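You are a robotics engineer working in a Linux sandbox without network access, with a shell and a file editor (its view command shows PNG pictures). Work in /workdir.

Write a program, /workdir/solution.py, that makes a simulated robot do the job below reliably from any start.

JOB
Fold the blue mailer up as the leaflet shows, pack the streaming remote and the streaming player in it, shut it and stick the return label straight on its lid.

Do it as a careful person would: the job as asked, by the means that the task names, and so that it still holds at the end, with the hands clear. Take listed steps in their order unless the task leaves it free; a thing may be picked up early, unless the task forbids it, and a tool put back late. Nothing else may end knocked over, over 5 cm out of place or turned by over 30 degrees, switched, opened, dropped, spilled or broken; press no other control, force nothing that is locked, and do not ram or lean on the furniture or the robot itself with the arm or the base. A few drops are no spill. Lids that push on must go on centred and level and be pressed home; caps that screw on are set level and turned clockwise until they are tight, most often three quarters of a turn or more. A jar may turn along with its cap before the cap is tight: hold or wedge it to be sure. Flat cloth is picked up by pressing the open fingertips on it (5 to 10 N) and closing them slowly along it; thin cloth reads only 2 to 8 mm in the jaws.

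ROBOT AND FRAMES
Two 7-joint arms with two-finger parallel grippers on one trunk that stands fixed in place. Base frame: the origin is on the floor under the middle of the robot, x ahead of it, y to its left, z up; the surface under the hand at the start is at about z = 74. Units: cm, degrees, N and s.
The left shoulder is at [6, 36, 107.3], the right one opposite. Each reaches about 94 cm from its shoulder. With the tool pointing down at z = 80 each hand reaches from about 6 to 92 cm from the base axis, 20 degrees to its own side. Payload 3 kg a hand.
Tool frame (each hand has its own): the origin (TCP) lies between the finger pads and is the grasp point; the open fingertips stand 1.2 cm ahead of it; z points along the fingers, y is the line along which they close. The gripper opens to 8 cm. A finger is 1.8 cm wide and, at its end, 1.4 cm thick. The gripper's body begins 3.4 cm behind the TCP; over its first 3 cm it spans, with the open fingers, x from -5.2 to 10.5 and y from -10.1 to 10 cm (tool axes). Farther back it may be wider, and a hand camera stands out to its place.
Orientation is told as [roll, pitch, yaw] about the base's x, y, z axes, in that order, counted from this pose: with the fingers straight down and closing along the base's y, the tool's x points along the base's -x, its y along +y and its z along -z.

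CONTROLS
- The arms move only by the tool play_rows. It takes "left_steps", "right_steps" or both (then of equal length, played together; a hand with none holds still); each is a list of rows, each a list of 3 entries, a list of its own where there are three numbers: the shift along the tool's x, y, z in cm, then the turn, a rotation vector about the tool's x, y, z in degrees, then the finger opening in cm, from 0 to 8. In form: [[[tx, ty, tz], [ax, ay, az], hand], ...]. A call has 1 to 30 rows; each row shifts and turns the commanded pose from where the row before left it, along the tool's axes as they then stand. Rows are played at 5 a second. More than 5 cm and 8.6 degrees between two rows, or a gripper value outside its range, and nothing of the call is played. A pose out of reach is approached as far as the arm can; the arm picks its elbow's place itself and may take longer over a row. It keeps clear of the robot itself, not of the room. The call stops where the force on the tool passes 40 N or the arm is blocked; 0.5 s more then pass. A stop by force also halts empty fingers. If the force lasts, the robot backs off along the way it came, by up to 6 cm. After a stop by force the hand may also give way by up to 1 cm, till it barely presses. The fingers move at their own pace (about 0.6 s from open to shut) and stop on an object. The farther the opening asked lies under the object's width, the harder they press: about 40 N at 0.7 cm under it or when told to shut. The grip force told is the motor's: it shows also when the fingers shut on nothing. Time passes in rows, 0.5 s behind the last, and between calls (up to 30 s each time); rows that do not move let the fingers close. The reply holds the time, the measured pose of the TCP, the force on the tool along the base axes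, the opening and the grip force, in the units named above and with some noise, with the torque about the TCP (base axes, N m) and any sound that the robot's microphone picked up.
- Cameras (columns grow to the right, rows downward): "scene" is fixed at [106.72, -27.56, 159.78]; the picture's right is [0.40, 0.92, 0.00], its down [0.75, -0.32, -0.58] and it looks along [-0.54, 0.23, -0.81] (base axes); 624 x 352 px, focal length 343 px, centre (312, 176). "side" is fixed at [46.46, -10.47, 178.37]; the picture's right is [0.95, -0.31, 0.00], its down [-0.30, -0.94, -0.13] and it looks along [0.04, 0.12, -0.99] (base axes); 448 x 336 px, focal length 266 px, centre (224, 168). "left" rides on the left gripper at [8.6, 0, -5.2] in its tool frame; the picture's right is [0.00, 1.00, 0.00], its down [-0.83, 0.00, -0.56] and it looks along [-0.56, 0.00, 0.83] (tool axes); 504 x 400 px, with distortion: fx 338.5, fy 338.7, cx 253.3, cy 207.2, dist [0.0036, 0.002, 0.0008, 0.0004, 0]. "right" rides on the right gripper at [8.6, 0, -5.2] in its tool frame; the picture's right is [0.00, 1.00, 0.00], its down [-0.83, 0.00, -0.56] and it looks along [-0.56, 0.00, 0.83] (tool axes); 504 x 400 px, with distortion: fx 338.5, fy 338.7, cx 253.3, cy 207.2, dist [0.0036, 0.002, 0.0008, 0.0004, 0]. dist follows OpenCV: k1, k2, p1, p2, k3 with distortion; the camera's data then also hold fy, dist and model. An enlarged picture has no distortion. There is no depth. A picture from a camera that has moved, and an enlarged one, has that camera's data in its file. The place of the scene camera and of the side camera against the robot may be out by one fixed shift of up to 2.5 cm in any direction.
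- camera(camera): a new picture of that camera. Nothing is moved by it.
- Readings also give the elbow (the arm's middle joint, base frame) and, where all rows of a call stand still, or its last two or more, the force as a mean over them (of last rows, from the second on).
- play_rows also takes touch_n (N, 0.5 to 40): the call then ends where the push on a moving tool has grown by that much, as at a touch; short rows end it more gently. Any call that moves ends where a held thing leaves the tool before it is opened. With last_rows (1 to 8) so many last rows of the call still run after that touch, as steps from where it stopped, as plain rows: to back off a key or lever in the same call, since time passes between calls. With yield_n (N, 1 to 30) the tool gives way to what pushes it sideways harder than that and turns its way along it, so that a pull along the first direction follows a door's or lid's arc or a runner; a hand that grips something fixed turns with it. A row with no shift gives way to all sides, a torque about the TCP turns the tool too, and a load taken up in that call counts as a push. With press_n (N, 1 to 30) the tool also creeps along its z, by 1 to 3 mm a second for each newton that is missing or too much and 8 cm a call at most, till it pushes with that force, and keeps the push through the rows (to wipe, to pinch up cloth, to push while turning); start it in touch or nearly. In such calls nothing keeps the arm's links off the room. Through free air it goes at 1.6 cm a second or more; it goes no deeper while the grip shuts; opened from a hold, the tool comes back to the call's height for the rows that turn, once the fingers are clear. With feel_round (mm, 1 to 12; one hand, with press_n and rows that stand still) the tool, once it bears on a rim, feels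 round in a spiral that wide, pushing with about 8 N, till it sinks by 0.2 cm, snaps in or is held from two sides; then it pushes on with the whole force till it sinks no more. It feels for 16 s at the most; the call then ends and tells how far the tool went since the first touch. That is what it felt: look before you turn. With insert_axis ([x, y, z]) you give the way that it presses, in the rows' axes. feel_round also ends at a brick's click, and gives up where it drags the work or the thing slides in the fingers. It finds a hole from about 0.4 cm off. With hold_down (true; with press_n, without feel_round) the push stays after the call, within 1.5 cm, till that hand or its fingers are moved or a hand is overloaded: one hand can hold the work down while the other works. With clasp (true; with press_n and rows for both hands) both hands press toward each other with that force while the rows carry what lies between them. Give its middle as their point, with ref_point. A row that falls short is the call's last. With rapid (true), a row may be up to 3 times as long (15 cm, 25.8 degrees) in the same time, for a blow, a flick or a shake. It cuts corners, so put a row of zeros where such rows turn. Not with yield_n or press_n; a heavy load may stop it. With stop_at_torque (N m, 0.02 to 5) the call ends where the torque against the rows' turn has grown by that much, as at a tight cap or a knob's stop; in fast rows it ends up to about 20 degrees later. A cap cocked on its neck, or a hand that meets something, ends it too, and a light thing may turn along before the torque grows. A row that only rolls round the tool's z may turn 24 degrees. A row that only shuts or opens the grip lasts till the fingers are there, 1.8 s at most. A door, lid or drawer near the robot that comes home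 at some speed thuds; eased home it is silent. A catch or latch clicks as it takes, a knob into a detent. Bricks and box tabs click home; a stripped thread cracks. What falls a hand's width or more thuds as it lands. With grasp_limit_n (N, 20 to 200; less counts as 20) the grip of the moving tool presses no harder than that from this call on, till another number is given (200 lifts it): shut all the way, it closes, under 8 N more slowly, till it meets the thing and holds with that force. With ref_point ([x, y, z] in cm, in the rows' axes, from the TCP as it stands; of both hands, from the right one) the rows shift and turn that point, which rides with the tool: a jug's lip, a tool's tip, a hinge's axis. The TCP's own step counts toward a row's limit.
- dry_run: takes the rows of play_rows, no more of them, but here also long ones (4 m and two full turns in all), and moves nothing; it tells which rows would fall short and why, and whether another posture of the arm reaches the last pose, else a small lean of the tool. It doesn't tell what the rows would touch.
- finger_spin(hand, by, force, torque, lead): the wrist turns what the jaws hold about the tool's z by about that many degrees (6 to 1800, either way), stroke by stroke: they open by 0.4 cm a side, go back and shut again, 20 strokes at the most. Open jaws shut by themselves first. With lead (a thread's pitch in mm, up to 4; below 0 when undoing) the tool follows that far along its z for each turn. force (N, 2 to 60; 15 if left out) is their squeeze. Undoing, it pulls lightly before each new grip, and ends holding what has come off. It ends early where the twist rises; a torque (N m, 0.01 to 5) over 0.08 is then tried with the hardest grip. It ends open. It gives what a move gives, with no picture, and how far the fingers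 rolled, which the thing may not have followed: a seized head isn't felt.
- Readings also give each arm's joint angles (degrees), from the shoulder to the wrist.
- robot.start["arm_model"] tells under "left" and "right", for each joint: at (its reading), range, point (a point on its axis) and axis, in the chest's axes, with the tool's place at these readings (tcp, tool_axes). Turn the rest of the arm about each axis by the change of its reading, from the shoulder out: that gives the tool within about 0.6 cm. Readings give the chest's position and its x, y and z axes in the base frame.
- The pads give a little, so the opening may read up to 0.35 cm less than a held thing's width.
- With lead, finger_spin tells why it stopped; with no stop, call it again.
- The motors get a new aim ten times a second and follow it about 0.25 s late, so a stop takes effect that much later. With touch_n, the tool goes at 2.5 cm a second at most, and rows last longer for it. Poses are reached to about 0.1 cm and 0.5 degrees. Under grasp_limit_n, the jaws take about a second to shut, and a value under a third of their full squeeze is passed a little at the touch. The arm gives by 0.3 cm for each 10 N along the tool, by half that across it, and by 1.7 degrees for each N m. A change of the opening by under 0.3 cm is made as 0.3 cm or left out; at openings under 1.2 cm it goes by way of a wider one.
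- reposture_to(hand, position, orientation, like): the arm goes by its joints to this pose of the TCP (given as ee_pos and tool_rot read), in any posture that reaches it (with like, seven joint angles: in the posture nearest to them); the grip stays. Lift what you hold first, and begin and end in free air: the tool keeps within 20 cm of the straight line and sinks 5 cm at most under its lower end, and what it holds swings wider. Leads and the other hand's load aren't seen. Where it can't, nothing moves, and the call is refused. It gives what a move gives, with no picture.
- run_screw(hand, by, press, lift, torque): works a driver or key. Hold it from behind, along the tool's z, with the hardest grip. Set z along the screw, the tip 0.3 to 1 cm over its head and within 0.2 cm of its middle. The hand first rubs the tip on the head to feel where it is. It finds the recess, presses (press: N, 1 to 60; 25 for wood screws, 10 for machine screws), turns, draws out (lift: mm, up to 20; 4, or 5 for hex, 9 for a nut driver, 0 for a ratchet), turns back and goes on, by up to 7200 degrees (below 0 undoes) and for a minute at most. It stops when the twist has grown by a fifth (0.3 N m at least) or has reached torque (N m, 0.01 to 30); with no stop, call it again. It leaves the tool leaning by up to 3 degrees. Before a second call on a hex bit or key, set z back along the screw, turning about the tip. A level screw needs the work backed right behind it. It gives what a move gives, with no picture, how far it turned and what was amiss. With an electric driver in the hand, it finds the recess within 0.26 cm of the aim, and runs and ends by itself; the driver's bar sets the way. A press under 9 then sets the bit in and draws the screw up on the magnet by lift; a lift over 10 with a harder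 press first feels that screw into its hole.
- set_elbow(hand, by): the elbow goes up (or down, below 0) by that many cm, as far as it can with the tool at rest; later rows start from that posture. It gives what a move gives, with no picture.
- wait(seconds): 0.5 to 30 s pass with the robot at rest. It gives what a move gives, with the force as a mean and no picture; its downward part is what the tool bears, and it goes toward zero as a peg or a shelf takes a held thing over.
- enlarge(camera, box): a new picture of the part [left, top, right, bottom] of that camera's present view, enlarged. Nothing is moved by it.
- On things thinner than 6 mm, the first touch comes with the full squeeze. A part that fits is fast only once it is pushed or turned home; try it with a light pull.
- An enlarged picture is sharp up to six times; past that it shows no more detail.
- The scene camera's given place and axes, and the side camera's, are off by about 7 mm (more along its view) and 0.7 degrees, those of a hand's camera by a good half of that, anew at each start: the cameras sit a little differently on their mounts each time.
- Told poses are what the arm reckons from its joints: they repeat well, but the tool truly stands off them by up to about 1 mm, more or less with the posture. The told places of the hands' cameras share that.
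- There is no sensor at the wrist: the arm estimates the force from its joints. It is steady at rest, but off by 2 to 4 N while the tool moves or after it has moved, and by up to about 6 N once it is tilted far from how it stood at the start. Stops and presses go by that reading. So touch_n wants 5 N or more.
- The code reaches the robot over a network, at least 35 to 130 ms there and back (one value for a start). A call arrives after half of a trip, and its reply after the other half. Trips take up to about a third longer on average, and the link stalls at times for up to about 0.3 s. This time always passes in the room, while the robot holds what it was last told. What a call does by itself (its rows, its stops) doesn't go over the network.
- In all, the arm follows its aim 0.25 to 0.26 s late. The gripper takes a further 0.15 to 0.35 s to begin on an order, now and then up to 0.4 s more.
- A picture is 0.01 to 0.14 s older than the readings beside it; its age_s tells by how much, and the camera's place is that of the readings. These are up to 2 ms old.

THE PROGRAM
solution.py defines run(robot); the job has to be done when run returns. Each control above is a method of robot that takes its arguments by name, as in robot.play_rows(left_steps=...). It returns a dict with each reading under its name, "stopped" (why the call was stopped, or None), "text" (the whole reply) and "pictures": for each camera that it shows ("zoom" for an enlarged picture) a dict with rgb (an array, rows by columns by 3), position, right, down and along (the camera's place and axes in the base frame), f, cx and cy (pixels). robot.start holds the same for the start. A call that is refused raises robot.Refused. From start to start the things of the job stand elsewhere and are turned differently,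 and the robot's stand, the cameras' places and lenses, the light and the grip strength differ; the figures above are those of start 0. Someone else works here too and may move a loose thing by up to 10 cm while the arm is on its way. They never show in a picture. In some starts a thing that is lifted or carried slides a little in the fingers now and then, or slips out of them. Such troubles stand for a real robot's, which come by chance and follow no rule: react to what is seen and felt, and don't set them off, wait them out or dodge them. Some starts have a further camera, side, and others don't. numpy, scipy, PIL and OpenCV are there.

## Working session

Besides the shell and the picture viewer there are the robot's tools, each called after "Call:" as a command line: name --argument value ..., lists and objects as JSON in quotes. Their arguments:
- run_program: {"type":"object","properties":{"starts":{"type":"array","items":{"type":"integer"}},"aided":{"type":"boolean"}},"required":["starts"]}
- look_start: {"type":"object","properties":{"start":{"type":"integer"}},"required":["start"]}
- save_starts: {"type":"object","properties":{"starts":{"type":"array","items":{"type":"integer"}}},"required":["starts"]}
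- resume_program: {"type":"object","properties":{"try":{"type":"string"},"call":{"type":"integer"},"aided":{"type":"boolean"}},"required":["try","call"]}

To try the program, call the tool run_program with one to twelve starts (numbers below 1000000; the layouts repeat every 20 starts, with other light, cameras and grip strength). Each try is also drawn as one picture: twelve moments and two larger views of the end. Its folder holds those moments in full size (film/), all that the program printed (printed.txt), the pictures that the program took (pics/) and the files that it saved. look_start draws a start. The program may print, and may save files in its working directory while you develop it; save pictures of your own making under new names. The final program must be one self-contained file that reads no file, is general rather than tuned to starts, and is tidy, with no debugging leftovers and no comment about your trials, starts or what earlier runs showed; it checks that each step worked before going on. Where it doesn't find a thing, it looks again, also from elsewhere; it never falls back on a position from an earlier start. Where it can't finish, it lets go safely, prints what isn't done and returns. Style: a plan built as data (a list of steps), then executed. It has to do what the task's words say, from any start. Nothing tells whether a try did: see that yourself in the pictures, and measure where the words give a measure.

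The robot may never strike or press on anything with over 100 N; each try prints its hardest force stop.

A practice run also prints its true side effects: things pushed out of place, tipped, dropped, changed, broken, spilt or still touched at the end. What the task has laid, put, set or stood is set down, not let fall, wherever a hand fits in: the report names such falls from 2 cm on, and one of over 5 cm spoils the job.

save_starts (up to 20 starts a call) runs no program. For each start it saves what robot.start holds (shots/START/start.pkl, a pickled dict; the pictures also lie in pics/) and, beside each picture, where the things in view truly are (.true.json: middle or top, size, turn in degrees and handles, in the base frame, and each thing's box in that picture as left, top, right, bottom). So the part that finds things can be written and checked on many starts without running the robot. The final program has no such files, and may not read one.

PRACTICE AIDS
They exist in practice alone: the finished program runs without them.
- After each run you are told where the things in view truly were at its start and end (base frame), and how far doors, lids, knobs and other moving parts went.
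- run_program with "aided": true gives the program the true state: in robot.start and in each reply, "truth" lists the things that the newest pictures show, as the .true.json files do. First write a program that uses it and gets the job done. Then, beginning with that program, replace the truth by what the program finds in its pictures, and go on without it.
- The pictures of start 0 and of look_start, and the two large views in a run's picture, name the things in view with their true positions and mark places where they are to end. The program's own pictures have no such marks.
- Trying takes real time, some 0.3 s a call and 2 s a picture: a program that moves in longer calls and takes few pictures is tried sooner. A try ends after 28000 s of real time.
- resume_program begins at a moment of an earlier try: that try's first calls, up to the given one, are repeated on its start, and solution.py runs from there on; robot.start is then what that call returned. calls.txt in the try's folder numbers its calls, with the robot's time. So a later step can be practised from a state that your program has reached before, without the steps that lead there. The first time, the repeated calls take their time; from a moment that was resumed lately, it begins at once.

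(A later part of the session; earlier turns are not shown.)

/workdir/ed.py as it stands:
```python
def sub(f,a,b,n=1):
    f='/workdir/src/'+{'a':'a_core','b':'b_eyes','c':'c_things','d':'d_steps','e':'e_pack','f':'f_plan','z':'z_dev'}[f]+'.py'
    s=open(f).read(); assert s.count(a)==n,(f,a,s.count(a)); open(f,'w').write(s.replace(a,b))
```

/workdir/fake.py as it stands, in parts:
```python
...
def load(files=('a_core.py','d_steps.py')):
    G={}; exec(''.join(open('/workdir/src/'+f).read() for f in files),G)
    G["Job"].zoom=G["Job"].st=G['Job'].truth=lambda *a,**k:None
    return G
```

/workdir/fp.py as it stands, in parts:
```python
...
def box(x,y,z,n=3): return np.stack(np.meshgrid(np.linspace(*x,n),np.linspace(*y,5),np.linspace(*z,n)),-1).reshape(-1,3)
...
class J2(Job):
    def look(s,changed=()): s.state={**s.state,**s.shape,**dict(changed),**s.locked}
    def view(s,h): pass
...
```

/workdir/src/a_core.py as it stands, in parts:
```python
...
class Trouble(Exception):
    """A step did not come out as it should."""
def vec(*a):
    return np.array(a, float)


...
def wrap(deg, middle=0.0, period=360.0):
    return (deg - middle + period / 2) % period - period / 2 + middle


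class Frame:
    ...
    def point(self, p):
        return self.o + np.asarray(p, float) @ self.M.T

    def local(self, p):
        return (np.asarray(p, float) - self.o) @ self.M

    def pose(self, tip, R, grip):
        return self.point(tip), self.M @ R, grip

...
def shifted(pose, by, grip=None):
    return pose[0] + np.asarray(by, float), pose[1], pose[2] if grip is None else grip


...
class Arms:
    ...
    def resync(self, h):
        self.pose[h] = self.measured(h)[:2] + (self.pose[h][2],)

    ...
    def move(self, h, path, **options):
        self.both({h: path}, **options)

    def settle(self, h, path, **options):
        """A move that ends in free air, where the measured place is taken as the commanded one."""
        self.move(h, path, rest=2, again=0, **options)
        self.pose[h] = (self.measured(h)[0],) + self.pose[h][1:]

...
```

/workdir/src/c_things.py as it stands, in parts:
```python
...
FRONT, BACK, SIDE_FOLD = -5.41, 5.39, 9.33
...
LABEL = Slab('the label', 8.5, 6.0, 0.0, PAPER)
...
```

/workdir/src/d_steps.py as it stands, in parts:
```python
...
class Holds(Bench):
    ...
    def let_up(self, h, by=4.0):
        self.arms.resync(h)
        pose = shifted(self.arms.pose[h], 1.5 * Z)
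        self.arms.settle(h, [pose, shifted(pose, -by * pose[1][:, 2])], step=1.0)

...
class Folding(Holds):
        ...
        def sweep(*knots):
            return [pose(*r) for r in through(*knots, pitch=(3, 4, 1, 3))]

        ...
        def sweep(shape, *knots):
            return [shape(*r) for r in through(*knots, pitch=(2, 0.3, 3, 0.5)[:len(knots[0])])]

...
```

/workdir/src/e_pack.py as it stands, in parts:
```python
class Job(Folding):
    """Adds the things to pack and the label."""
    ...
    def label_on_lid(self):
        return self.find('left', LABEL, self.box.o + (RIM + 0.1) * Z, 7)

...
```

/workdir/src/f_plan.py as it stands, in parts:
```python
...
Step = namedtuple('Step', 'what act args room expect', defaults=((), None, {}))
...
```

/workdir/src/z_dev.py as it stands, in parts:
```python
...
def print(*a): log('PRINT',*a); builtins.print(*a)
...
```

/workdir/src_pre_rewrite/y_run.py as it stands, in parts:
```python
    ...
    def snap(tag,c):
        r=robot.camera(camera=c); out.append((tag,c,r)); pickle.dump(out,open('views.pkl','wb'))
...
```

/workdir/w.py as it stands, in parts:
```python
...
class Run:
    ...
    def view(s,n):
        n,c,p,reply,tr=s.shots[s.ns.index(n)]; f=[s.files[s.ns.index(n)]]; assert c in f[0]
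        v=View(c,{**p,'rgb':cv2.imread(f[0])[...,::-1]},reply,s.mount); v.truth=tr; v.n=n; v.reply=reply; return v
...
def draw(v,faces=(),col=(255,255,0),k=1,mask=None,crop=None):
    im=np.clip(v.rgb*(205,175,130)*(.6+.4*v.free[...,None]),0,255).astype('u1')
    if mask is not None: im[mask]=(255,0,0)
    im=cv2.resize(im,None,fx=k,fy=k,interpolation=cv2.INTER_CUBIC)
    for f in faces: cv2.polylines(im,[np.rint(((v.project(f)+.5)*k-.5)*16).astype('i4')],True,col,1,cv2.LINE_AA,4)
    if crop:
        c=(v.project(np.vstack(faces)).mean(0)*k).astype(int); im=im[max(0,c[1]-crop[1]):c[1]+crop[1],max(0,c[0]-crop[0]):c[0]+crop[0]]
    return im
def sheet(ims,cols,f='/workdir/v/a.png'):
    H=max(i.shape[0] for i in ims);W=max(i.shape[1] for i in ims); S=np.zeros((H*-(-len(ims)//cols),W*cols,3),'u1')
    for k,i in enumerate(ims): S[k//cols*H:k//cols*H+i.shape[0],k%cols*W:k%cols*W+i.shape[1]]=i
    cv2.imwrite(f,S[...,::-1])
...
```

```bash
cd /workdir && ./lo 089_start3 19 170 | grep -v "hold_down\|park"; ./lo 089_start6 19 170 | grep -v "hold_down\|park"; ./lo 089_start6 21 150; ./lo 089_start6 22 150; python3 - <<'E'
import pickle
C=pickle.load(open('/workdir/runs/089_start6/calls.pkl','rb'))
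n=max(k for k in C if isinstance(k,int)); tr=C[n][2]['truth']; tr=tr['things'] if isinstance(tr,dict) else tr
for t in tr:
    if 'label' in t['name'] or t['name'] in('blue mailer lid','blue mailer inside'): print(t)
E
```

```text
== 19 tuck the lid in @518 t1170 real1605
   [tuck_in:1151 @523] l:[ 4.8  1.  22.7] F[0 1 0] g8.00 | (55.32 11.43 -0.3) RT=84 RI=95
   [tuck_in:1153 @524] l:[-1.1  0.9 15.1] F[0 0 1] g8.00 | (55.32 11.44 -0.2) lid=17 LT=91 RT=84 RI=95
   [tuck_in:1153 @525] l:[-1.4  1.  13. ] F[ 2  0 -1] g7.68 | (55.31 11.47 -0.1) lid=32 LT=91 RT=84 RI=95
   [tuck_in:1154 @526] l:[ 0.1  0.9 10.5] F[-2 -1  1] g5.44 | (55.30 11.47 0.1) lid=36 tuck=122 LT=91 RT=84 RI=95
   [tuck_in:1156 @527] r:[ -4.9 -16.7  10. ] F[-2 -1  0] g0.00 | (55.51 11.47 -0.6) lid=36 tuck=121 LT=91 LI=88 RT=84
   [tuck_in:1158 @531] l:[-1.4  0.9  7.7] F[0 1 4] g5.66 | (55.51 11.44 -0.6) lid=62 tuck=119 LT=91 LI=88 RT=84
   [tuck_in:1159 @532] l:[-3.9  1.   7.4] F[4 0 3] g7.81 | (54.21 11.49 0.0) lid=79 tuck=99 LT=91 LI=88 RT=84
   [let_up:755 @533] l:[-3.1  1.  14.7] F[ 0  1 -1] g7.78 | (53.80 11.47 0.6) lid=32 tuck=74 LT=91 LI=88 RT=84
  look@538 m2 (53.90 11.43 -0.0) lid=33 tuck=73 | err (0.10 -0.04 -0.6) LT-11 LI+12 
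PRINT tuck the lid in: the crease lid stands at 33 degrees
  look@548 m1 (53.91 11.47 -0.1) lid=33 tuck=74 LW=88 | err (0.10 -0.00 -0.7) LT-11 LI+12 LW-5 
PRINT tuck the lid in: the crease lid stands at 33 degrees
  look@558 m2 (53.84 11.40 0.0) lid=33 tuck=74 RW=87 | err (0.04 -0.06 -0.5) LT-11 LI+12 
== 19 tuck the lid in @558 t1260 real1732
   [tuck_in:1151 @563] l:[ 4.9  1.1 22.7] F[ 0 -1 -2] g7.78 | (53.81 11.48 0.6) lid=32 tuck=74 RT=84 RI=95
   [tuck_in:1153 @564] l:[-1.1  0.9 15.1] F[ 1 -1 -2] g7.78 | (53.80 11.50 0.7) lid=32 tuck=74 LT=91 RT=84 RI=95
   [tuck_in:1153 @565] l:[-1.4  0.9 13. ] F[ 2  0 -1] g7.68 | (53.80 11.50 0.7) lid=36 tuck=74 LT=91 RT=84 RI=95
   [tuck_in:1154 @566] l:[ 0.1  0.9 10.4] F[-1  0  3] g5.47 | (53.91 11.51 -0.1) lid=39 tuck=118 LT=91 RT=84 RI=95
   [tuck_in:1156 @567] r:[ -4.8 -16.7  10.1] F[-3 -1 -1] g0.00 | (54.02 11.44 0.3) lid=40 tuck=118 LT=91 LI=88 RT=84
   [tuck_in:1158 @571] l:[-1.4  0.9  7.5] F[2 0 2] g5.70 | (54.61 11.49 0.0) lid=69 tuck=104 LT=91 LI=88 RT=84
   [tuck_in:1159 @572] l:[-3.9  0.9  7.4] F[3 0 3] g8.00 | (53.30 11.52 0.6) lid=82 tuck=97 LT=91 LI=88 RT=84
   [let_up:755 @573] l:[-3.1  1.  14.7] F[ 1 -1 -2] g8.00 | (53.30 11.52 0.6) lid=82 tuck=97 LT=91 LI=88 RT=84
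  look@578 m0 (53.34 11.44 0.3) lid=83 tuck=99 RW=88 | err (0.03 -0.08 -0.3) LT-11 LI+12 
== 19 tuck the lid in @464 t1114 real1569
   [tuck_in:1151 @469] l:[ 4.6  1.  22.7] F[0 2 1] g8.00 | (56.31 -0.17 0.6) RT=85 RI=94
   [tuck_in:1153 @470] l:[-1.   1.  15.2] F[4 2 2] g8.00 | (56.31 -0.18 0.5) lid=18 LT=94 RT=85 RI=94
   [tuck_in:1153 @471] l:[-1.3  1.  13.1] F[2 0 3] g7.40 | (56.31 -0.18 0.5) lid=33 LT=94 RT=85 RI=94
   [tuck_in:1154 @472] l:[ 0.2  1.  10.4] F[-1  2  5] g5.26 | (56.32 -0.15 1.0) lid=36 tuck=123 LT=94 RT=85 RI=94
   [tuck_in:1156 @473] r:[ -4.9 -16.7  10.1] F[ 1  0 -1] g0.00 | (56.50 -0.21 1.2) lid=36 tuck=122 LT=94 LI=86 RT=85
   [tuck_in:1158 @477] l:[-1.4  1.   7.7] F[ 4 -1  8] g5.72 | (56.80 -0.26 0.6) lid=65 tuck=111 LT=94 LI=86 RT=85
   [tuck_in:1159 @478] l:[-3.8  1.1  7.4] F[3 1 4] g8.00 | (55.51 -0.18 0.8) lid=80 tuck=98 LT=94 LI=86 RT=85
   [let_up:755 @479] l:[-3.1  1.  14.8] F[1 1 2] g8.00 | (55.50 -0.21 1.2) lid=80 tuck=98 LT=94 LI=86 RT=85
  look@484 m1 (55.63 -0.34 1.5) lid=82 tuck=96 | err (0.13 -0.14 0.3) LT-14 RT-5 RI+6 
== 21 lay the label on the lid @492 t1188 real1679
  find@494 the label ([65.65, -50.39, 81.5], 14.2) true [65.6, -50.1, 81.5] 15.0 tilt 0
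   [take_label:1265 @495] r:[  4.9 -51.2  14.9] F[4 0 0] g7.96 | (55.50 -0.20 1.0) LT=94 RT=85
   [take_label:1265 @496] r:[  5.  -51.2  15. ] F[ 4  0 -1] g3.96 | (55.50 -0.20 1.0) LT=94 RT=85
   [take_label:1266 @497] r:[  7.6 -50.5   7.1] F[ 0 -2  0] g3.96 | (55.50 -0.20 1.0) RT=85
   [take_label:1267 @498] r:[  6.7 -50.8   8.6] F[2 0 0] g1.16 | (55.50 -0.20 1.0) LT=94 RT=85
   [take_label:1268 @499] r:[  6.6 -50.8   8.7] F[-2  0  0] g0.04 | (55.50 -0.20 1.0) LT=94 RT=85
   [take_label:1269 @500] r:[  8.1 -50.4  12.3] F[ 2 -2 -2] g0.04 | (55.50 -0.20 1.0) LT=94 RT=85
   [take_label:1270 @501] r:[  7.5 -50.6  16.3] F[ 1 -1 -4] g0.04 | (55.50 -0.20 1.0) LT=94 RT=85
   [lay_label:1280 @502] r:[-0.7 -2.  17. ] F[3 0 0] g0.04 | (55.51 -0.19 1.1) LT=94 RT=85 RI=94
   [lay_label:1280 @503] r:[-0.7 -2.  17.1] F[ 3  0 -1] g0.04 | (55.51 -0.19 1.1) LT=94 RT=85 RI=94
   [lay_label:1282 @506] r:[-0.7 -2.  11.2] F[3 0 2] g0.04 | (55.51 -0.19 1.1) LT=94 RT=85 RI=94
   [lay_label:1284 @509] r:[-2.6 -2.   7.7] F[ 3  0 -1] g0.04 | (55.60 -0.19 0.8) RT=85 RI=94
   [lay_label:1285 @510] r:[-2.  -2.   8.3] F[ 1 -1 -1] g1.84 | (55.50 -0.19 0.8) RT=85 RI=94
   [lay_label:1286 @511] r:[-5.9 -2.   8.3] F[ 3 -2 -2] g1.84 | (55.40 -0.19 1.2) RT=85 RI=94
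   [let_up:755 @512] r:[-10.9  -2.   14.8] F[ 3  0 -1] g1.84 | (55.40 -0.19 1.2) LT=94 RT=85 RI=94
  find@516 the label ([55.56, -2.18, 80.16], 1.1) true [55.5, -2.1, 80.1] 1.0 tilt 1
  look@520 m0 (55.53 -0.39 1.3) lid=94 | err (0.10 -0.19 0.4) LT-14 RT-5 RI+6 
== 22 press the label on @520 t1252 real1777
  find@522 the label ([55.7, -2.17, 80.16], 1.0) true [55.5, -2.1, 80.1] 1.0 tilt 1
   [press_label:1298 @523] l:[ 3.3 -2.   7.1] F[2 3 1] g0.00 | (55.41 -0.19 1.1) RT=85 RI=94
   [press_label:1300 @524] l:[ 3.3 -1.8  7.2] F[1 2 1] g0.00 | (55.41 -0.19 1.1) RT=85 RI=94
   [press_label:1300 @525] l:[ 3.3 -1.8  7.2] F[1 2 2] g2.90 | (55.50 -0.19 0.8) RT=85 RI=94
   [press_label:1300 @526] l:[ 1.7 -1.8  7.2] F[0 2 3] g0.00 | (55.50 -0.19 0.8) tuck=88 RT=85 RI=94
   [press_label:1300 @527] l:[ 1.8 -1.8  7.2] F[2 1 2] g2.90 | (55.50 -0.19 0.8) tuck=88 RT=85 RI=94
   [press_label:1300 @528] l:[ 0.2 -1.8  7.2] F[2 1 1] g0.00 | (55.50 -0.19 0.8) tuck=88 RT=85 RI=94
   [press_label:1300 @529] l:[ 0.1 -1.8  7.2] F[3 1 2] g2.90 | (55.50 -0.19 0.8) tuck=88 RT=85 RI=94
   [press_label:1300 @530] l:[-1.5 -1.8  7.2] F[2 0 3] g0.00 | (55.50 -0.19 0.8) tuck=88 RT=85 RI=94
   [press_label:1300 @531] l:[-1.5 -1.7  7.2] F[2 2 2] g2.90 | (55.51 -0.19 1.1) tuck=88 RT=85 RI=94
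   [press_label:1300 @532] l:[-3.1 -1.8  7.2] F[2 1 1] g0.00 | (55.51 -0.19 1.1) tuck=88 RT=85 RI=94
   [press_label:1300 @533] l:[-3.1 -1.8  7.2] F[3 1 1] g2.90 | (55.51 -0.19 1.1) tuck=88 RT=85 RI=94
   [let_up:755 @534] l:[-3.  -1.7 12.7] F[1 0 2] g2.90 | (55.51 -0.19 1.1) tuck=88 LT=94 RT=85 RI=94
   [park:192 @535] l:[-3.1 -1.7 15. ] F[1 1 2] g2.90 | (55.51 -0.19 1.1) tuck=88 LT=94 RT=85 RI=94
  look@539 m0 (55.60 -0.40 1.0) lid=104 LW=88 | err (0.07 -0.20 0.1) LT-14 RT-5 RI+6 
PRINT The mailer is folded, packed, shut and labelled.
END @539 real1826
{'name': 'blue mailer inside', 'top': [55.9, -0.2, 74.3], 'size': [14.2, 8.1], 'yaw': -89.0}
{'name': 'return label', 'centre': [55.6, -2.1, 80.0], 'size': [6.0, 8.5, 0.0], 'yaw': -89.0, 'tilt': 3, 'foot_top_z': [79.8, 80.2]}
{'name': 'label feeder', 'centre': [69.5, -49.1, 77.7], 'size': [12.0, 11.8, 7.5], 'yaw': -75.0, 'tilt': 0, 'foot_top_z': [74.0, 81.5]}
```

```bash
cd /workdir && cat > t.py <<'E'
from w import *
ims=[]
for r in ('089_start3','089_start6'):
    R=Run(r); n0=R.snap[21]['n']; ns=[n for n in R.ns if n>n0]; print(ns)
    for n in ns[1:5]+[ns[5],ns[-1]]:
        v=R.view(n); e=R.snap[22]['job']['state']; c=vec(e['x'],e['y']-2,82)
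        if v.name=='right' and n in ns[1:5]: ims.append(draw(v))
        else: ims.append(draw(v,[np.array([c,c])],k=3,crop=(252,200)))
sheet(ims,3)
E
python3 t.py && echo ok
```

```text
[588, 598, 599, 601, 602, 610, 613, 614, 616, 632, 633]
[494, 504, 505, 507, 508, 516, 519, 520, 522, 538, 539]
ok
```

View /workdir/v/a.png

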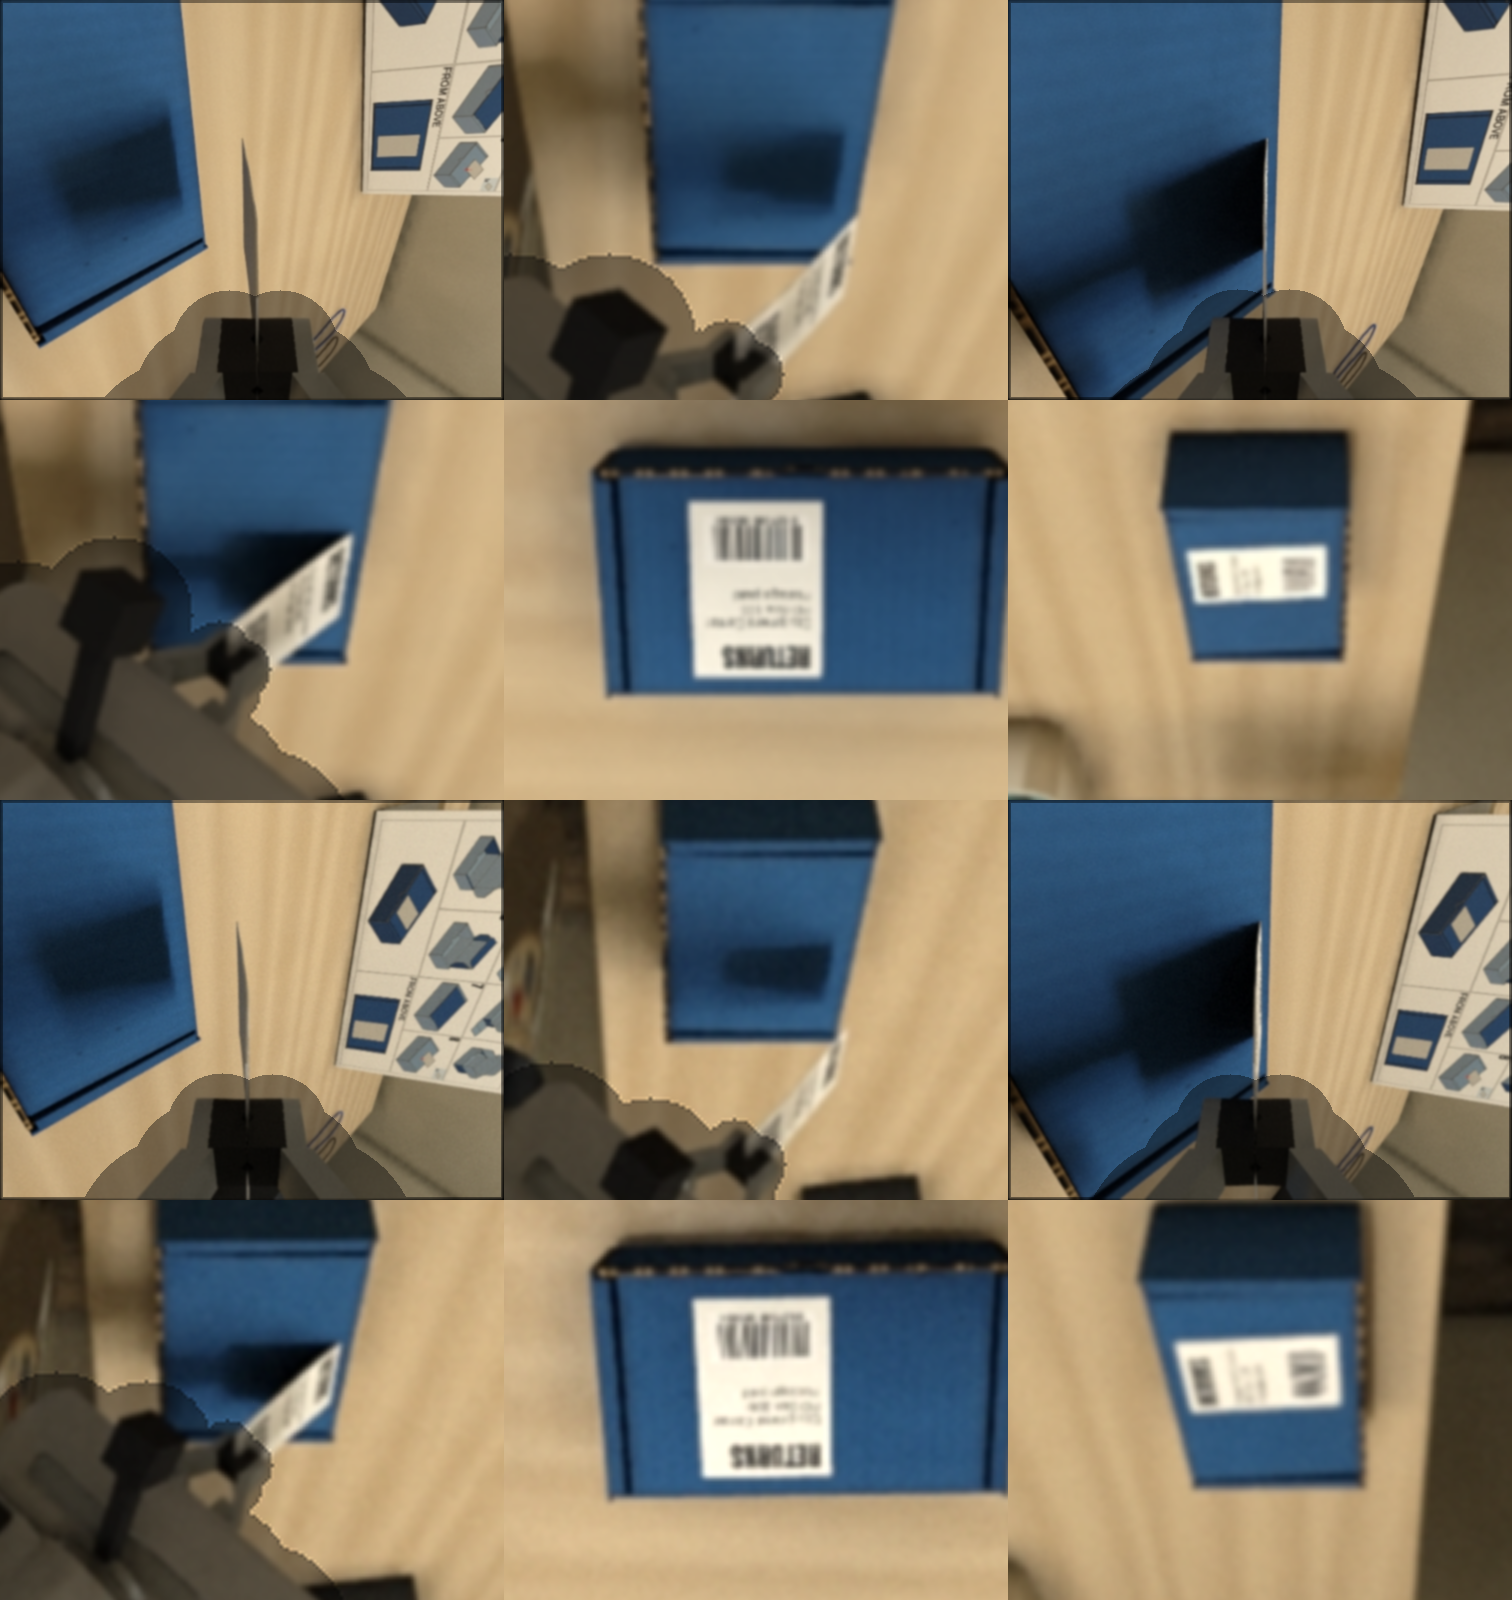

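```bash
cd /workdir && cat > p.py <<'E'
from ed import sub
sub('d','''(63, 6, 122, 3.3), (70, 6, 114, 2.6)), rest=1)
        arms.move(h, sweep(pose, (70, 6, 7, 5.9), (72, 6, 3, 7), (75, 5.6, -8, 8), (85, 5, -8, 8)), rest=1)
''','''(63, 6, 122, 3.3), (76, 6, 109, 2.0)), rest=1)
        arms.move(h, sweep(pose, (76, 6, 6, 6), (78, 6, 0, 7.2), (82, 6, -4, 8), (93, 6, -4, 8)), rest=4)
''')
sub('f',"{'lid': (84, 68, 180), 'tuck'","{'lid': (90, 68, 180), 'tuck'")
sub('e','''        self.view(h); self.view('left')  # DEV
        arms.move(h, pose(-0.7, 5.2), step=0.5, rest=1)
        self.view(h); self.view('left')  # DEV
''','''        self.view('left')  # DEV
        arms.move(h, pose(-0.7, 5.2), step=0.5, rest=1)
''')
sub('e','''            arms.move(h, [pose] * 3 + [shifted(pose, -1.3 * Z)] * 3 + [pose], step=0.35)
        self.let_up(h)
''','''            arms.settle(h, [(vec(*arms.pose[h][0][:2], pose[0][2]), *arms.pose[h][1:]), pose], step=0.6)
            arms.move(h, shifted(pose, -0.8 * Z), step=0.3, rest=6, press_n=8)
            arms.resync(h)
        self.let_up(h)

    def inspect_label(self):
        label = self.label_on_lid()
        askew, corners = wrap(label.yaw - self.box.yaw, 0, 180), self.box.local(label.point(LABEL.corners()))
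        if abs(askew) > 5 or np.any(np.abs(corners[:, :2]) > (BACK + 0.2, 8.4)):
            raise Trouble(f'it lies {abs(askew):.0f} degrees askew, with its corners at {corners[:, :2].round(1).tolist()}')
''')
sub('f','''    Step('press the label on', Job.press_label),
''','''    Step('press the label on', Job.press_label),
    Step('have the label straight and wholly on the lid', Job.inspect_label),
''')
E
python3 p.py; sed -i 's/def look(s,changed=()):/def look(s,changed=(),more=()):/' fp.py hc.py fake.py 2>/dev/null; ./mk
```

```text
(no output)
```

Call:
run_program --starts '[21,22,34,30]' --aided true

```text
start 21: the program ran to its end; ended at 1393 s after 595 calls; force stops 0; side effects: rp label is still touched; picture: runs/090_start21/film.png
truly, at the start (base frame, cm): blue mailer middle [44.9, 0.5, 74.1], turned -106.0 degrees; streaming remote middle [42.2, 32.7, 74.8], turned -138.0 degrees; blue mailer inside top [45.3, 0.4, 74.3], turned -106.0 degrees; streaming player middle [54.8, 36.5, 74.8], turned -20.0 degrees; return label middle [51.5, -31.8, 81.5], turned -64.0 degrees; blue mailer left inner wall middle [49.9, 18.6, 74.1], turned to 0.0 degrees (shut 90.0, open 0.0); blue mailer left wall top middle [49.1, 15.5, 74.1], turned to 0.0 degrees (shut 90.0, open 0.0); blue mailer left outer wall middle [48.2, 12.4, 74.1], turned to -0.0 degrees (shut 90.0, open 0.0); blue mailer left back ear middle [55.9, 9.3, 74.1], turned to 0.0 degrees (shut 90.0, open 0.0); blue mailer right back ear middle [49.8, -12.6, 74.1], turned to 0.0 degrees (shut 90.0, open 0.0); blue mailer left front ear middle [40.0, 13.7, 74.1], turned to -0.0 degrees (shut 90.0, open 0.0); label feeder middle [55.1, -30.0, 77.7], turned -64.0 degrees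; blue mailer right lid wing middle [58.1, -13.9, 74.1], turned to 0.0 degrees (shut 90.0, open 0.0); blue mailer right outer wall middle [41.6, -11.3, 74.1], turned to -0.0 degrees (shut 90.0, open 0.0); blue mailer right wall top middle [40.7, -14.5, 74.1], turned to 0.0 degrees (shut 90.0, open 0.0); blue mailer left lid wing middle [63.7, 6.1, 74.1], turned to 0.0 degrees (shut 90.0, open 0.0)
truly, at the end (base frame, cm): blue mailer middle [55.1, 10.4, 74.1], turned -89.0 degrees; streaming remote middle [55.0, 10.6, 75.1], turned -180.0 degrees; blue mailer inside top [55.5, 10.5, 74.3], turned -89.0 degrees; return label middle [54.0, -36.8, 107.9], turned 91.0 degrees; bottom letter boxes door middle [64.7, -60.6, 107.0], turned to 0.0 degrees (shut 0.0, open 105.0); label feeder middle [55.1, -30.0, 77.7], turned -64.0 degrees; blue mailer left wall top middle [55.0, 19.5, 80.0], turned to 93.5 degrees (shut 90.0, open 0.0); blue mailer left lid wing middle [55.1, 18.6, 77.8], turned to 92.5 degrees (shut 90.0, open 0.0); blue mailer left front ear middle [52.0, 19.4, 77.0], turned to 89.5 degrees (shut 90.0, open 0.0); blue mailer left outer wall middle [55.0, 19.8, 77.1], turned to 89.5 degrees (shut 90.0, open 0.0); blue mailer left inner wall middle [55.0, 19.1, 77.1], turned to 85.8 degrees (shut 90.0, open 0.0); blue mailer left back ear middle [58.0, 19.5, 76.9], turned to 89.5 degrees (shut 90.0, open 0.0); network plug middle [66.6, -43.8, 74.6], turned 90.0 degrees; blue mailer lid middle [55.2, 10.4, 79.9], turned to 90.0 degrees (shut 90.0, open 0.0); network plug middle [66.6, -48.2, 74.6], turned 90.0 degrees; blue mailer tuck flap middle [50.0, 10.4, 77.2], turned to 89.6 degrees (shut 90.0, open 0.0)
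truly, parts that move: blue mailer left inner wall turns from 90 (shut) to 0 (open) degrees: 0 at the start, 0 to 112.8 on the way, 85.8 at the end; blue mailer left wall top turns from 90 (shut) to 0 (open) degrees: 0 at the start, -0.3 to 99.4 on the way, 93.5 at the end; blue mailer left outer wall turns from 90 (shut) to 0 (open) degrees: -0 at the start, -0 to 90.5 on the way, 89.5 at the end; blue mailer left back ear turns from 90 (shut) to 0 (open) degrees: 0 at the start, -3.3 to 163.8 on the way, 89.5 at the end; blue mailer right back ear turns from 90 (shut) to 0 (open) degrees: 0 at the start, -1.3 to 164 on the way, 89.5 at the end; blue mailer left front ear turns from 90 (shut) to 0 (open) degrees: -0 at the start, -46.3 to 146.9 on the way, 89.5 at the end; blue mailer right lid wing turns from 90 (shut) to 0 (open) degrees: 0 at the start, -5.8 to 172 on the way, 91.3 at the end; blue mailer right outer wall turns from 90 (shut) to 0 (open) degrees: -0 at the start, -0 to 93.2 on the way, 89.6 at the end
lay the label on the lid: it found no way there; nothing moved
lay the label on the lid: the label is not to be seen
lay the label on the lid: the label is not to be seen
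lay the label on the lid: dev: skipped
Not done: lay the label on the lid; press the label on; have the label straight and wholly on the lid

start 22: the program ran to its end; ended at 1563 s after 678 calls; force stops 0; side effects: none; picture: runs/090_start22/film.png
truly, at the start (base frame, cm): blue mailer middle [47.0, -14.4, 74.1], turned -114.0 degrees; streaming remote middle [47.8, 19.7, 74.8], turned -15.0 degrees; blue mailer inside top [47.3, -14.5, 74.3], turned -114.0 degrees; streaming player middle [64.2, 20.4, 74.8], turned 121.0 degrees; return label middle [50.6, -45.5, 81.5], turned -94.0 degrees; label feeder middle [54.6, -45.8, 77.7], turned -94.0 degrees; blue mailer right back ear middle [49.8, -28.1, 74.1], turned to 0.0 degrees (shut 90.0, open 0.0); teal t-shirt middle [78.0, 38.3, 78.1], its own corners (two of the hem, then the upper outer ends) [[84.4, 38.3, 74.6], [78.3, 38.1, 74.6], [74.5, 47.7, 74.6], [83.0, 30.2, 74.6]], the middle of its top edge [70.4, 41.2, 75.1], 18% lying open; blue mailer right wall top middle [40.6, -28.6, 74.1], turned to 0.0 degrees (shut 90.0, open 0.0); blue mailer right inner wall middle [39.2, -31.5, 74.1], turned to 0.0 degrees (shut 90.0, open 0.0); blue mailer right outer wall middle [41.9, -25.6, 74.1], turned to -0.0 degrees (shut 90.0, open 0.0); blue mailer right lid wing middle [57.8, -30.6, 74.1], turned to 0.0 degrees (shut 90.0, open 0.0); blue mailer left inner wall middle [54.7, 2.8, 74.1], turned to 0.0 degrees (shut 90.0, open 0.0); blue mailer back wall middle [54.6, -17.8, 74.1], turned to -0.0 degrees (shut 90.0, open 0.0); blue mailer left wall top middle [53.4, -0.1, 74.1], turned to 0.0 degrees (shut 90.0, open 0.0); blue mailer right front ear middle [34.8, -21.3,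 74.1], turned to -0.0 degrees (shut 90.0, open 0.0)
truly, at the end (base frame, cm): blue mailer middle [54.4, -2.4, 74.1], turned -93.0 degrees; streaming remote middle [54.5, -2.0, 75.1], turned -4.0 degrees; blue mailer inside top [54.8, -2.4, 74.3], turned -93.0 degrees; streaming player middle [54.5, -1.7, 76.7], turned 177.0 degrees; return label middle [55.5, -2.6, 81.2], turned 112.0 degrees; label feeder middle [54.6, -45.8, 77.7], turned -94.0 degrees; blue mailer right wall top middle [54.0, -11.4, 80.1], turned to 84.3 degrees (shut 90.0, open 0.0); blue mailer right lid wing middle [53.8, -10.5, 78.7], turned to 92.8 degrees (shut 90.0, open 0.0); blue mailer right outer wall middle [54.0, -11.7, 77.1], turned to 89.6 degrees (shut 90.0, open 0.0); blue mailer right front ear middle [50.9, -11.3, 77.0], turned to 89.5 degrees (shut 90.0, open 0.0); blue mailer right inner wall middle [54.0, -11.0, 77.2], turned to 95.0 degrees (shut 90.0, open 0.0); blue mailer right back ear middle [57.0, -11.5, 76.9], turned to 89.5 degrees (shut 90.0, open 0.0); blue mailer left wall top middle [54.8, 6.6, 80.1], turned to 83.0 degrees (shut 90.0, open 0.0); teal t-shirt middle [78.0, 38.3, 78.1], its own corners (two of the hem, then the upper outer ends) [[84.4, 38.3, 74.6], [78.3, 38.1, 74.6], [74.5, 47.7, 74.6], [83.0, 30.2, 74.6]], the middle of its top edge [70.4, 41.2, 75.1], 18% lying open; bottom letter boxes door middle [69.7, -75.6, 107.0], turned to 0.0 degrees (shut 0.0, open 105.0)
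truly, parts that move: blue mailer right back ear turns from 90 (shut) to 0 (open) degrees: 0 at the start, -1.3 to 166.3 on the way, 89.5 at the end; blue mailer right wall top turns from 90 (shut) to 0 (open) degrees: 0 at the start, 0 to 94.6 on the way, 84.3 at the end; blue mailer right inner wall turns from 90 (shut) to 0 (open) degrees: 0 at the start, 0 to 118.5 on the way, 95 at the end; blue mailer right outer wall turns from 90 (shut) to 0 (open) degrees: -0 at the start, -0 to 93.7 on the way, 89.6 at the end; blue mailer right lid wing turns from 90 (shut) to 0 (open) degrees: 0 at the start, -4.4 to 172 on the way, 92.8 at the end; blue mailer left inner wall turns from 90 (shut) to 0 (open) degrees: 0 at the start, 0 to 114 on the way, 96.2 at the end; blue mailer back wall turns from 90 (shut) to 0 (open) degrees: -0 at the start, -0.6 to 136.9 on the way, 90.7 at the end; blue mailer left wall top turns from 90 (shut) to 0 (open) degrees: 0 at the start, -0.2 to 99.5 on the way, 83 at the end
fold the left ears in: the crease ('front ear', 1) stands at 45 degrees
fold the left ears in: the crease ('front ear', 1) stands at 42 degrees
lay the label on the lid: it found no way there; nothing moved
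have the label straight and wholly on the lid: it lies 28 degrees askew, with its corners at [[3.8, 4.3], [-3.7, 0.3], [-0.8, -5.0], [6.7, -0.9]]
have the label straight and wholly on the lid: it lies 28 degrees askew, with its corners at [[4.0, 4.4], [-3.5, 0.4], [-0.7, -4.8], [6.8, -0.8]]
have the label straight and wholly on the lid: it lies 29 degrees askew, with its corners at [[3.9, 4.4], [-3.6, 0.4], [-0.7, -4.9], [6.7, -0.8]]
have the label straight and wholly on the lid: dev: skipped
Not done: have the label straight and wholly on the lid

start 34: the program ran to its end; ended at 1346 s after 592 calls; force stops 2, the hardest at 44 N; side effects: none; picture: runs/090_start34/film.png
truly, at the start (base frame, cm): blue mailer middle [56.1, -2.4, 74.1], turned -51.0 degrees; streaming remote middle [53.5, 34.5, 74.8], turned 5.0 degrees; blue mailer inside top [56.4, -2.1, 74.3], turned -51.0 degrees; streaming player middle [69.4, 33.7, 74.8], turned 13.0 degrees; return label middle [61.5, -31.0, 81.5], turned -74.0 degrees; blue mailer left inner wall middle [44.3, 12.2, 74.1], turned to 0.0 degrees (shut 90.0, open 0.0); blue mailer left back ear middle [55.4, 11.6, 74.1], turned to 0.0 degrees (shut 90.0, open 0.0); blue mailer left wall top middle [46.3, 9.7, 74.1], turned to 0.0 degrees (shut 90.0, open 0.0); blue mailer left outer wall middle [48.4, 7.2, 74.1], turned to -0.0 degrees (shut 90.0, open 0.0); blue mailer left lid wing middle [62.5, 16.1, 74.1], turned to 0.0 degrees (shut 90.0, open 0.0); label feeder middle [65.4, -29.9, 77.7], turned -74.0 degrees; blue mailer right front ear middle [56.9, -16.4, 74.1], turned to -0.0 degrees (shut 90.0, open 0.0); blue mailer right wall top middle [65.9, -14.5, 74.1], turned to 0.0 degrees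 (shut 90.0, open 0.0); blue mailer right outer wall middle [63.9, -11.9, 74.1], turned to -0.0 degrees (shut 90.0, open 0.0); blue mailer right inner wall middle [68.0, -17.0, 74.1], turned to 0.0 degrees (shut 90.0, open 0.0); blue mailer left front ear middle [42.6, 1.3, 74.1], turned to -0.0 degrees (shut 90.0, open 0.0)
truly, at the end (base frame, cm): blue mailer middle [51.4, 8.9, 74.1], turned -103.0 degrees; streaming remote middle [51.6, 9.5, 75.1], turned -13.0 degrees; streaming player middle [51.8, 9.7, 76.7], turned -14.0 degrees; return label middle [51.1, 6.8, 80.0], turned -103.0 degrees; bottom letter boxes door middle [74.7, -60.6, 107.0], turned to 0.0 degrees (shut 0.0, open 105.0); blue mailer left wall top middle [53.5, 17.7, 80.0], turned to 91.5 degrees (shut 90.0, open 0.0); label feeder middle [65.4, -29.9, 77.7], turned -74.0 degrees; blue mailer left front ear middle [50.5, 18.4, 77.0], turned to 89.5 degrees (shut 90.0, open 0.0); blue mailer left outer wall middle [53.6, 18.0, 77.1], turned to 89.5 degrees (shut 90.0, open 0.0); blue mailer left lid wing middle [53.4, 16.7, 77.7], turned to 92.6 degrees (shut 90.0, open 0.0); blue mailer left inner wall middle [53.4, 17.3, 77.1], turned to 87.8 degrees (shut 90.0, open 0.0); blue mailer left back ear middle [56.4, 17.0, 76.9], turned to 89.5 degrees (shut 90.0, open 0.0); blue mailer lid middle [51.5, 8.9, 79.8], turned to 91.5 degrees (shut 90.0, open 0.0); blue mailer front wall middle [46.1, 10.1, 77.1], turned to 89.4 degrees (shut 90.0, open 0.0); blue mailer tuck flap middle [46.4, 10.1, 77.0], turned to 88.1 degrees (shut 90.0, open 0.0)
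truly, parts that move: blue mailer left inner wall turns from 90 (shut) to 0 (open) degrees: 0 at the start, 0 to 107.5 on the way, 87.8 at the end; blue mailer left back ear turns from 90 (shut) to 0 (open) degrees: 0 at the start, -2.6 to 163.4 on the way, 89.5 at the end; blue mailer left wall top turns from 90 (shut) to 0 (open) degrees: 0 at the start, -0.3 to 99.4 on the way, 91.5 at the end; blue mailer left outer wall turns from 90 (shut) to 0 (open) degrees: -0 at the start, -0.2 to 90.4 on the way, 89.5 at the end; blue mailer left lid wing turns from 90 (shut) to 0 (open) degrees: 0 at the start, 0 to 172 on the way, 92.6 at the end; blue mailer right front ear turns from 90 (shut) to 0 (open) degrees: -0 at the start, -35.2 to 144.8 on the way, 89.5 at the end; blue mailer right wall top turns from 90 (shut) to 0 (open) degrees: 0 at the start, 0 to 93.2 on the way, 81.2 at the end; blue mailer right outer wall turns from 90 (shut) to 0 (open) degrees: -0 at the start, -0 to 93.5 on the way, 89.6 at the end
The mailer is folded, packed, shut and labelled.

start 30: the program ran to its end; ended at 1401 s after 623 calls; force stops 0; side effects: none; picture: runs/090_start30/film.png
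truly, at the start (base frame, cm): blue mailer middle [43.6, -6.7, 74.1], turned -123.0 degrees; streaming remote middle [37.6, 30.5, 74.8], turned 105.0 degrees; blue mailer inside top [43.9, -6.9, 74.3], turned -123.0 degrees; streaming player middle [52.0, 26.8, 74.8], turned -85.0 degrees; return label middle [46.1, -36.0, 81.5], turned -105.0 degrees; blue mailer back wall middle [50.6, -11.2, 74.1], turned to -0.0 degrees (shut 90.0, open 0.0); blue mailer lid middle [57.5, -15.6, 74.1], turned to -0.0 degrees (shut 90.0, open 0.0); blue mailer right back ear middle [44.4, -20.7, 74.1], turned to 0.0 degrees (shut 90.0, open 0.0); blue mailer right lid wing middle [52.0, -24.4, 74.1], turned to 0.0 degrees (shut 90.0, open 0.0); blue mailer left inner wall middle [53.8, 9.1, 74.1], turned to 0.0 degrees (shut 90.0, open 0.0); blue mailer right outer wall middle [37.0, -17.1, 74.1], turned to -0.0 degrees (shut 90.0, open 0.0); blue mailer tuck flap middle [64.1, -19.9, 74.1], turned to -0.0 degrees (shut 90.0, open 0.0); blue mailer left wall top middle [52.0, 6.4, 74.1], turned to 0.0 degrees (shut 90.0, open 0.0); blue mailer right wall top middle [35.2, -19.8, 74.1], turned to 0.0 degrees (shut 90.0, open 0.0); blue mailer left lid wing middle [63.2, -6.9, 74.1], turned to 0.0 degrees (shut 90.0, open 0.0); blue mailer left back ear middle [56.6, -1.6, 74.1], turned to 0.0 degrees (shut 90.0, open 0.0)
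truly, at the end (base frame, cm): blue mailer middle [52.7, 3.0, 74.1], turned -91.0 degrees; streaming remote middle [52.5, 3.6, 75.1], turned 179.0 degrees; blue mailer inside top [53.1, 3.0, 74.3], turned -91.0 degrees; streaming player middle [52.7, 4.1, 76.7], turned -1.0 degrees; return label middle [52.1, 1.1, 80.0], turned -91.0 degrees; bottom letter boxes door middle [59.7, -60.6, 107.0], turned to 0.0 degrees (shut 0.0, open 105.0); label feeder middle [50.0, -37.1, 77.7], turned -105.0 degrees; network plug middle [61.6, -43.8, 74.6], turned 90.0 degrees; blue mailer left wall top middle [52.8, 12.0, 80.1], turned to 90.4 degrees (shut 90.0, open 0.0); network plug middle [61.6, -48.2, 74.6], turned 90.0 degrees; teal t-shirt middle [67.9, 53.3, 78.1], its own corners (two of the hem, then the upper outer ends) [[74.4, 53.3, 74.6], [68.3, 53.1, 74.6], [64.5, 62.7, 74.6], [73.0, 45.2, 74.6]], the middle of its top edge [60.4, 56.2, 75.1], 18% lying open; blue mailer left outer wall middle [52.8, 12.3, 77.1], turned to 89.5 degrees (shut 90.0, open 0.0); blue mailer left front ear middle [49.7, 12.0, 77.0], turned to 89.5 degrees (shut 90.0, open 0.0); blue mailer left lid wing middle [52.9, 11.1, 77.7], turned to 93.2 degrees (shut 90.0, open 0.0); blue mailer left inner wall middle [52.8, 11.6, 77.1], turned to 88.9 degrees (shut 90.0, open 0.0); power plug middle [61.8, -53.8, 74.5], turned 90.0 degrees
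truly, parts that move: blue mailer back wall turns from 90 (shut) to 0 (open) degrees: -0 at the start, -0.1 to 137.8 on the way, 91 at the end; blue mailer lid turns from 90 (shut) to 0 (open) degrees: -0 at the start, -100.5 to 91.5 on the way, 91.5 at the end; blue mailer right back ear turns from 90 (shut) to 0 (open) degrees: 0 at the start, -1.3 to 165.7 on the way, 89.5 at the end; blue mailer right lid wing turns from 90 (shut) to 0 (open) degrees: 0 at the start, -5 to 172 on the way, 92.1 at the end; blue mailer left inner wall turns from 90 (shut) to 0 (open) degrees: 0 at the start, 0 to 109 on the way, 88.9 at the end; blue mailer right outer wall turns from 90 (shut) to 0 (open) degrees: -0 at the start, -0 to 93.1 on the way, 89.7 at the end; blue mailer tuck flap turns from 90 (shut) to 0 (open) degrees: -0 at the start, -1.4 to 120.4 on the way, 88.1 at the end; blue mailer left wall top turns from 90 (shut) to 0 (open) degrees: 0 at the start, -0.2 to 99.5 on the way, 90.4 at the end
The mailer is folded, packed, shut and labelled.
```

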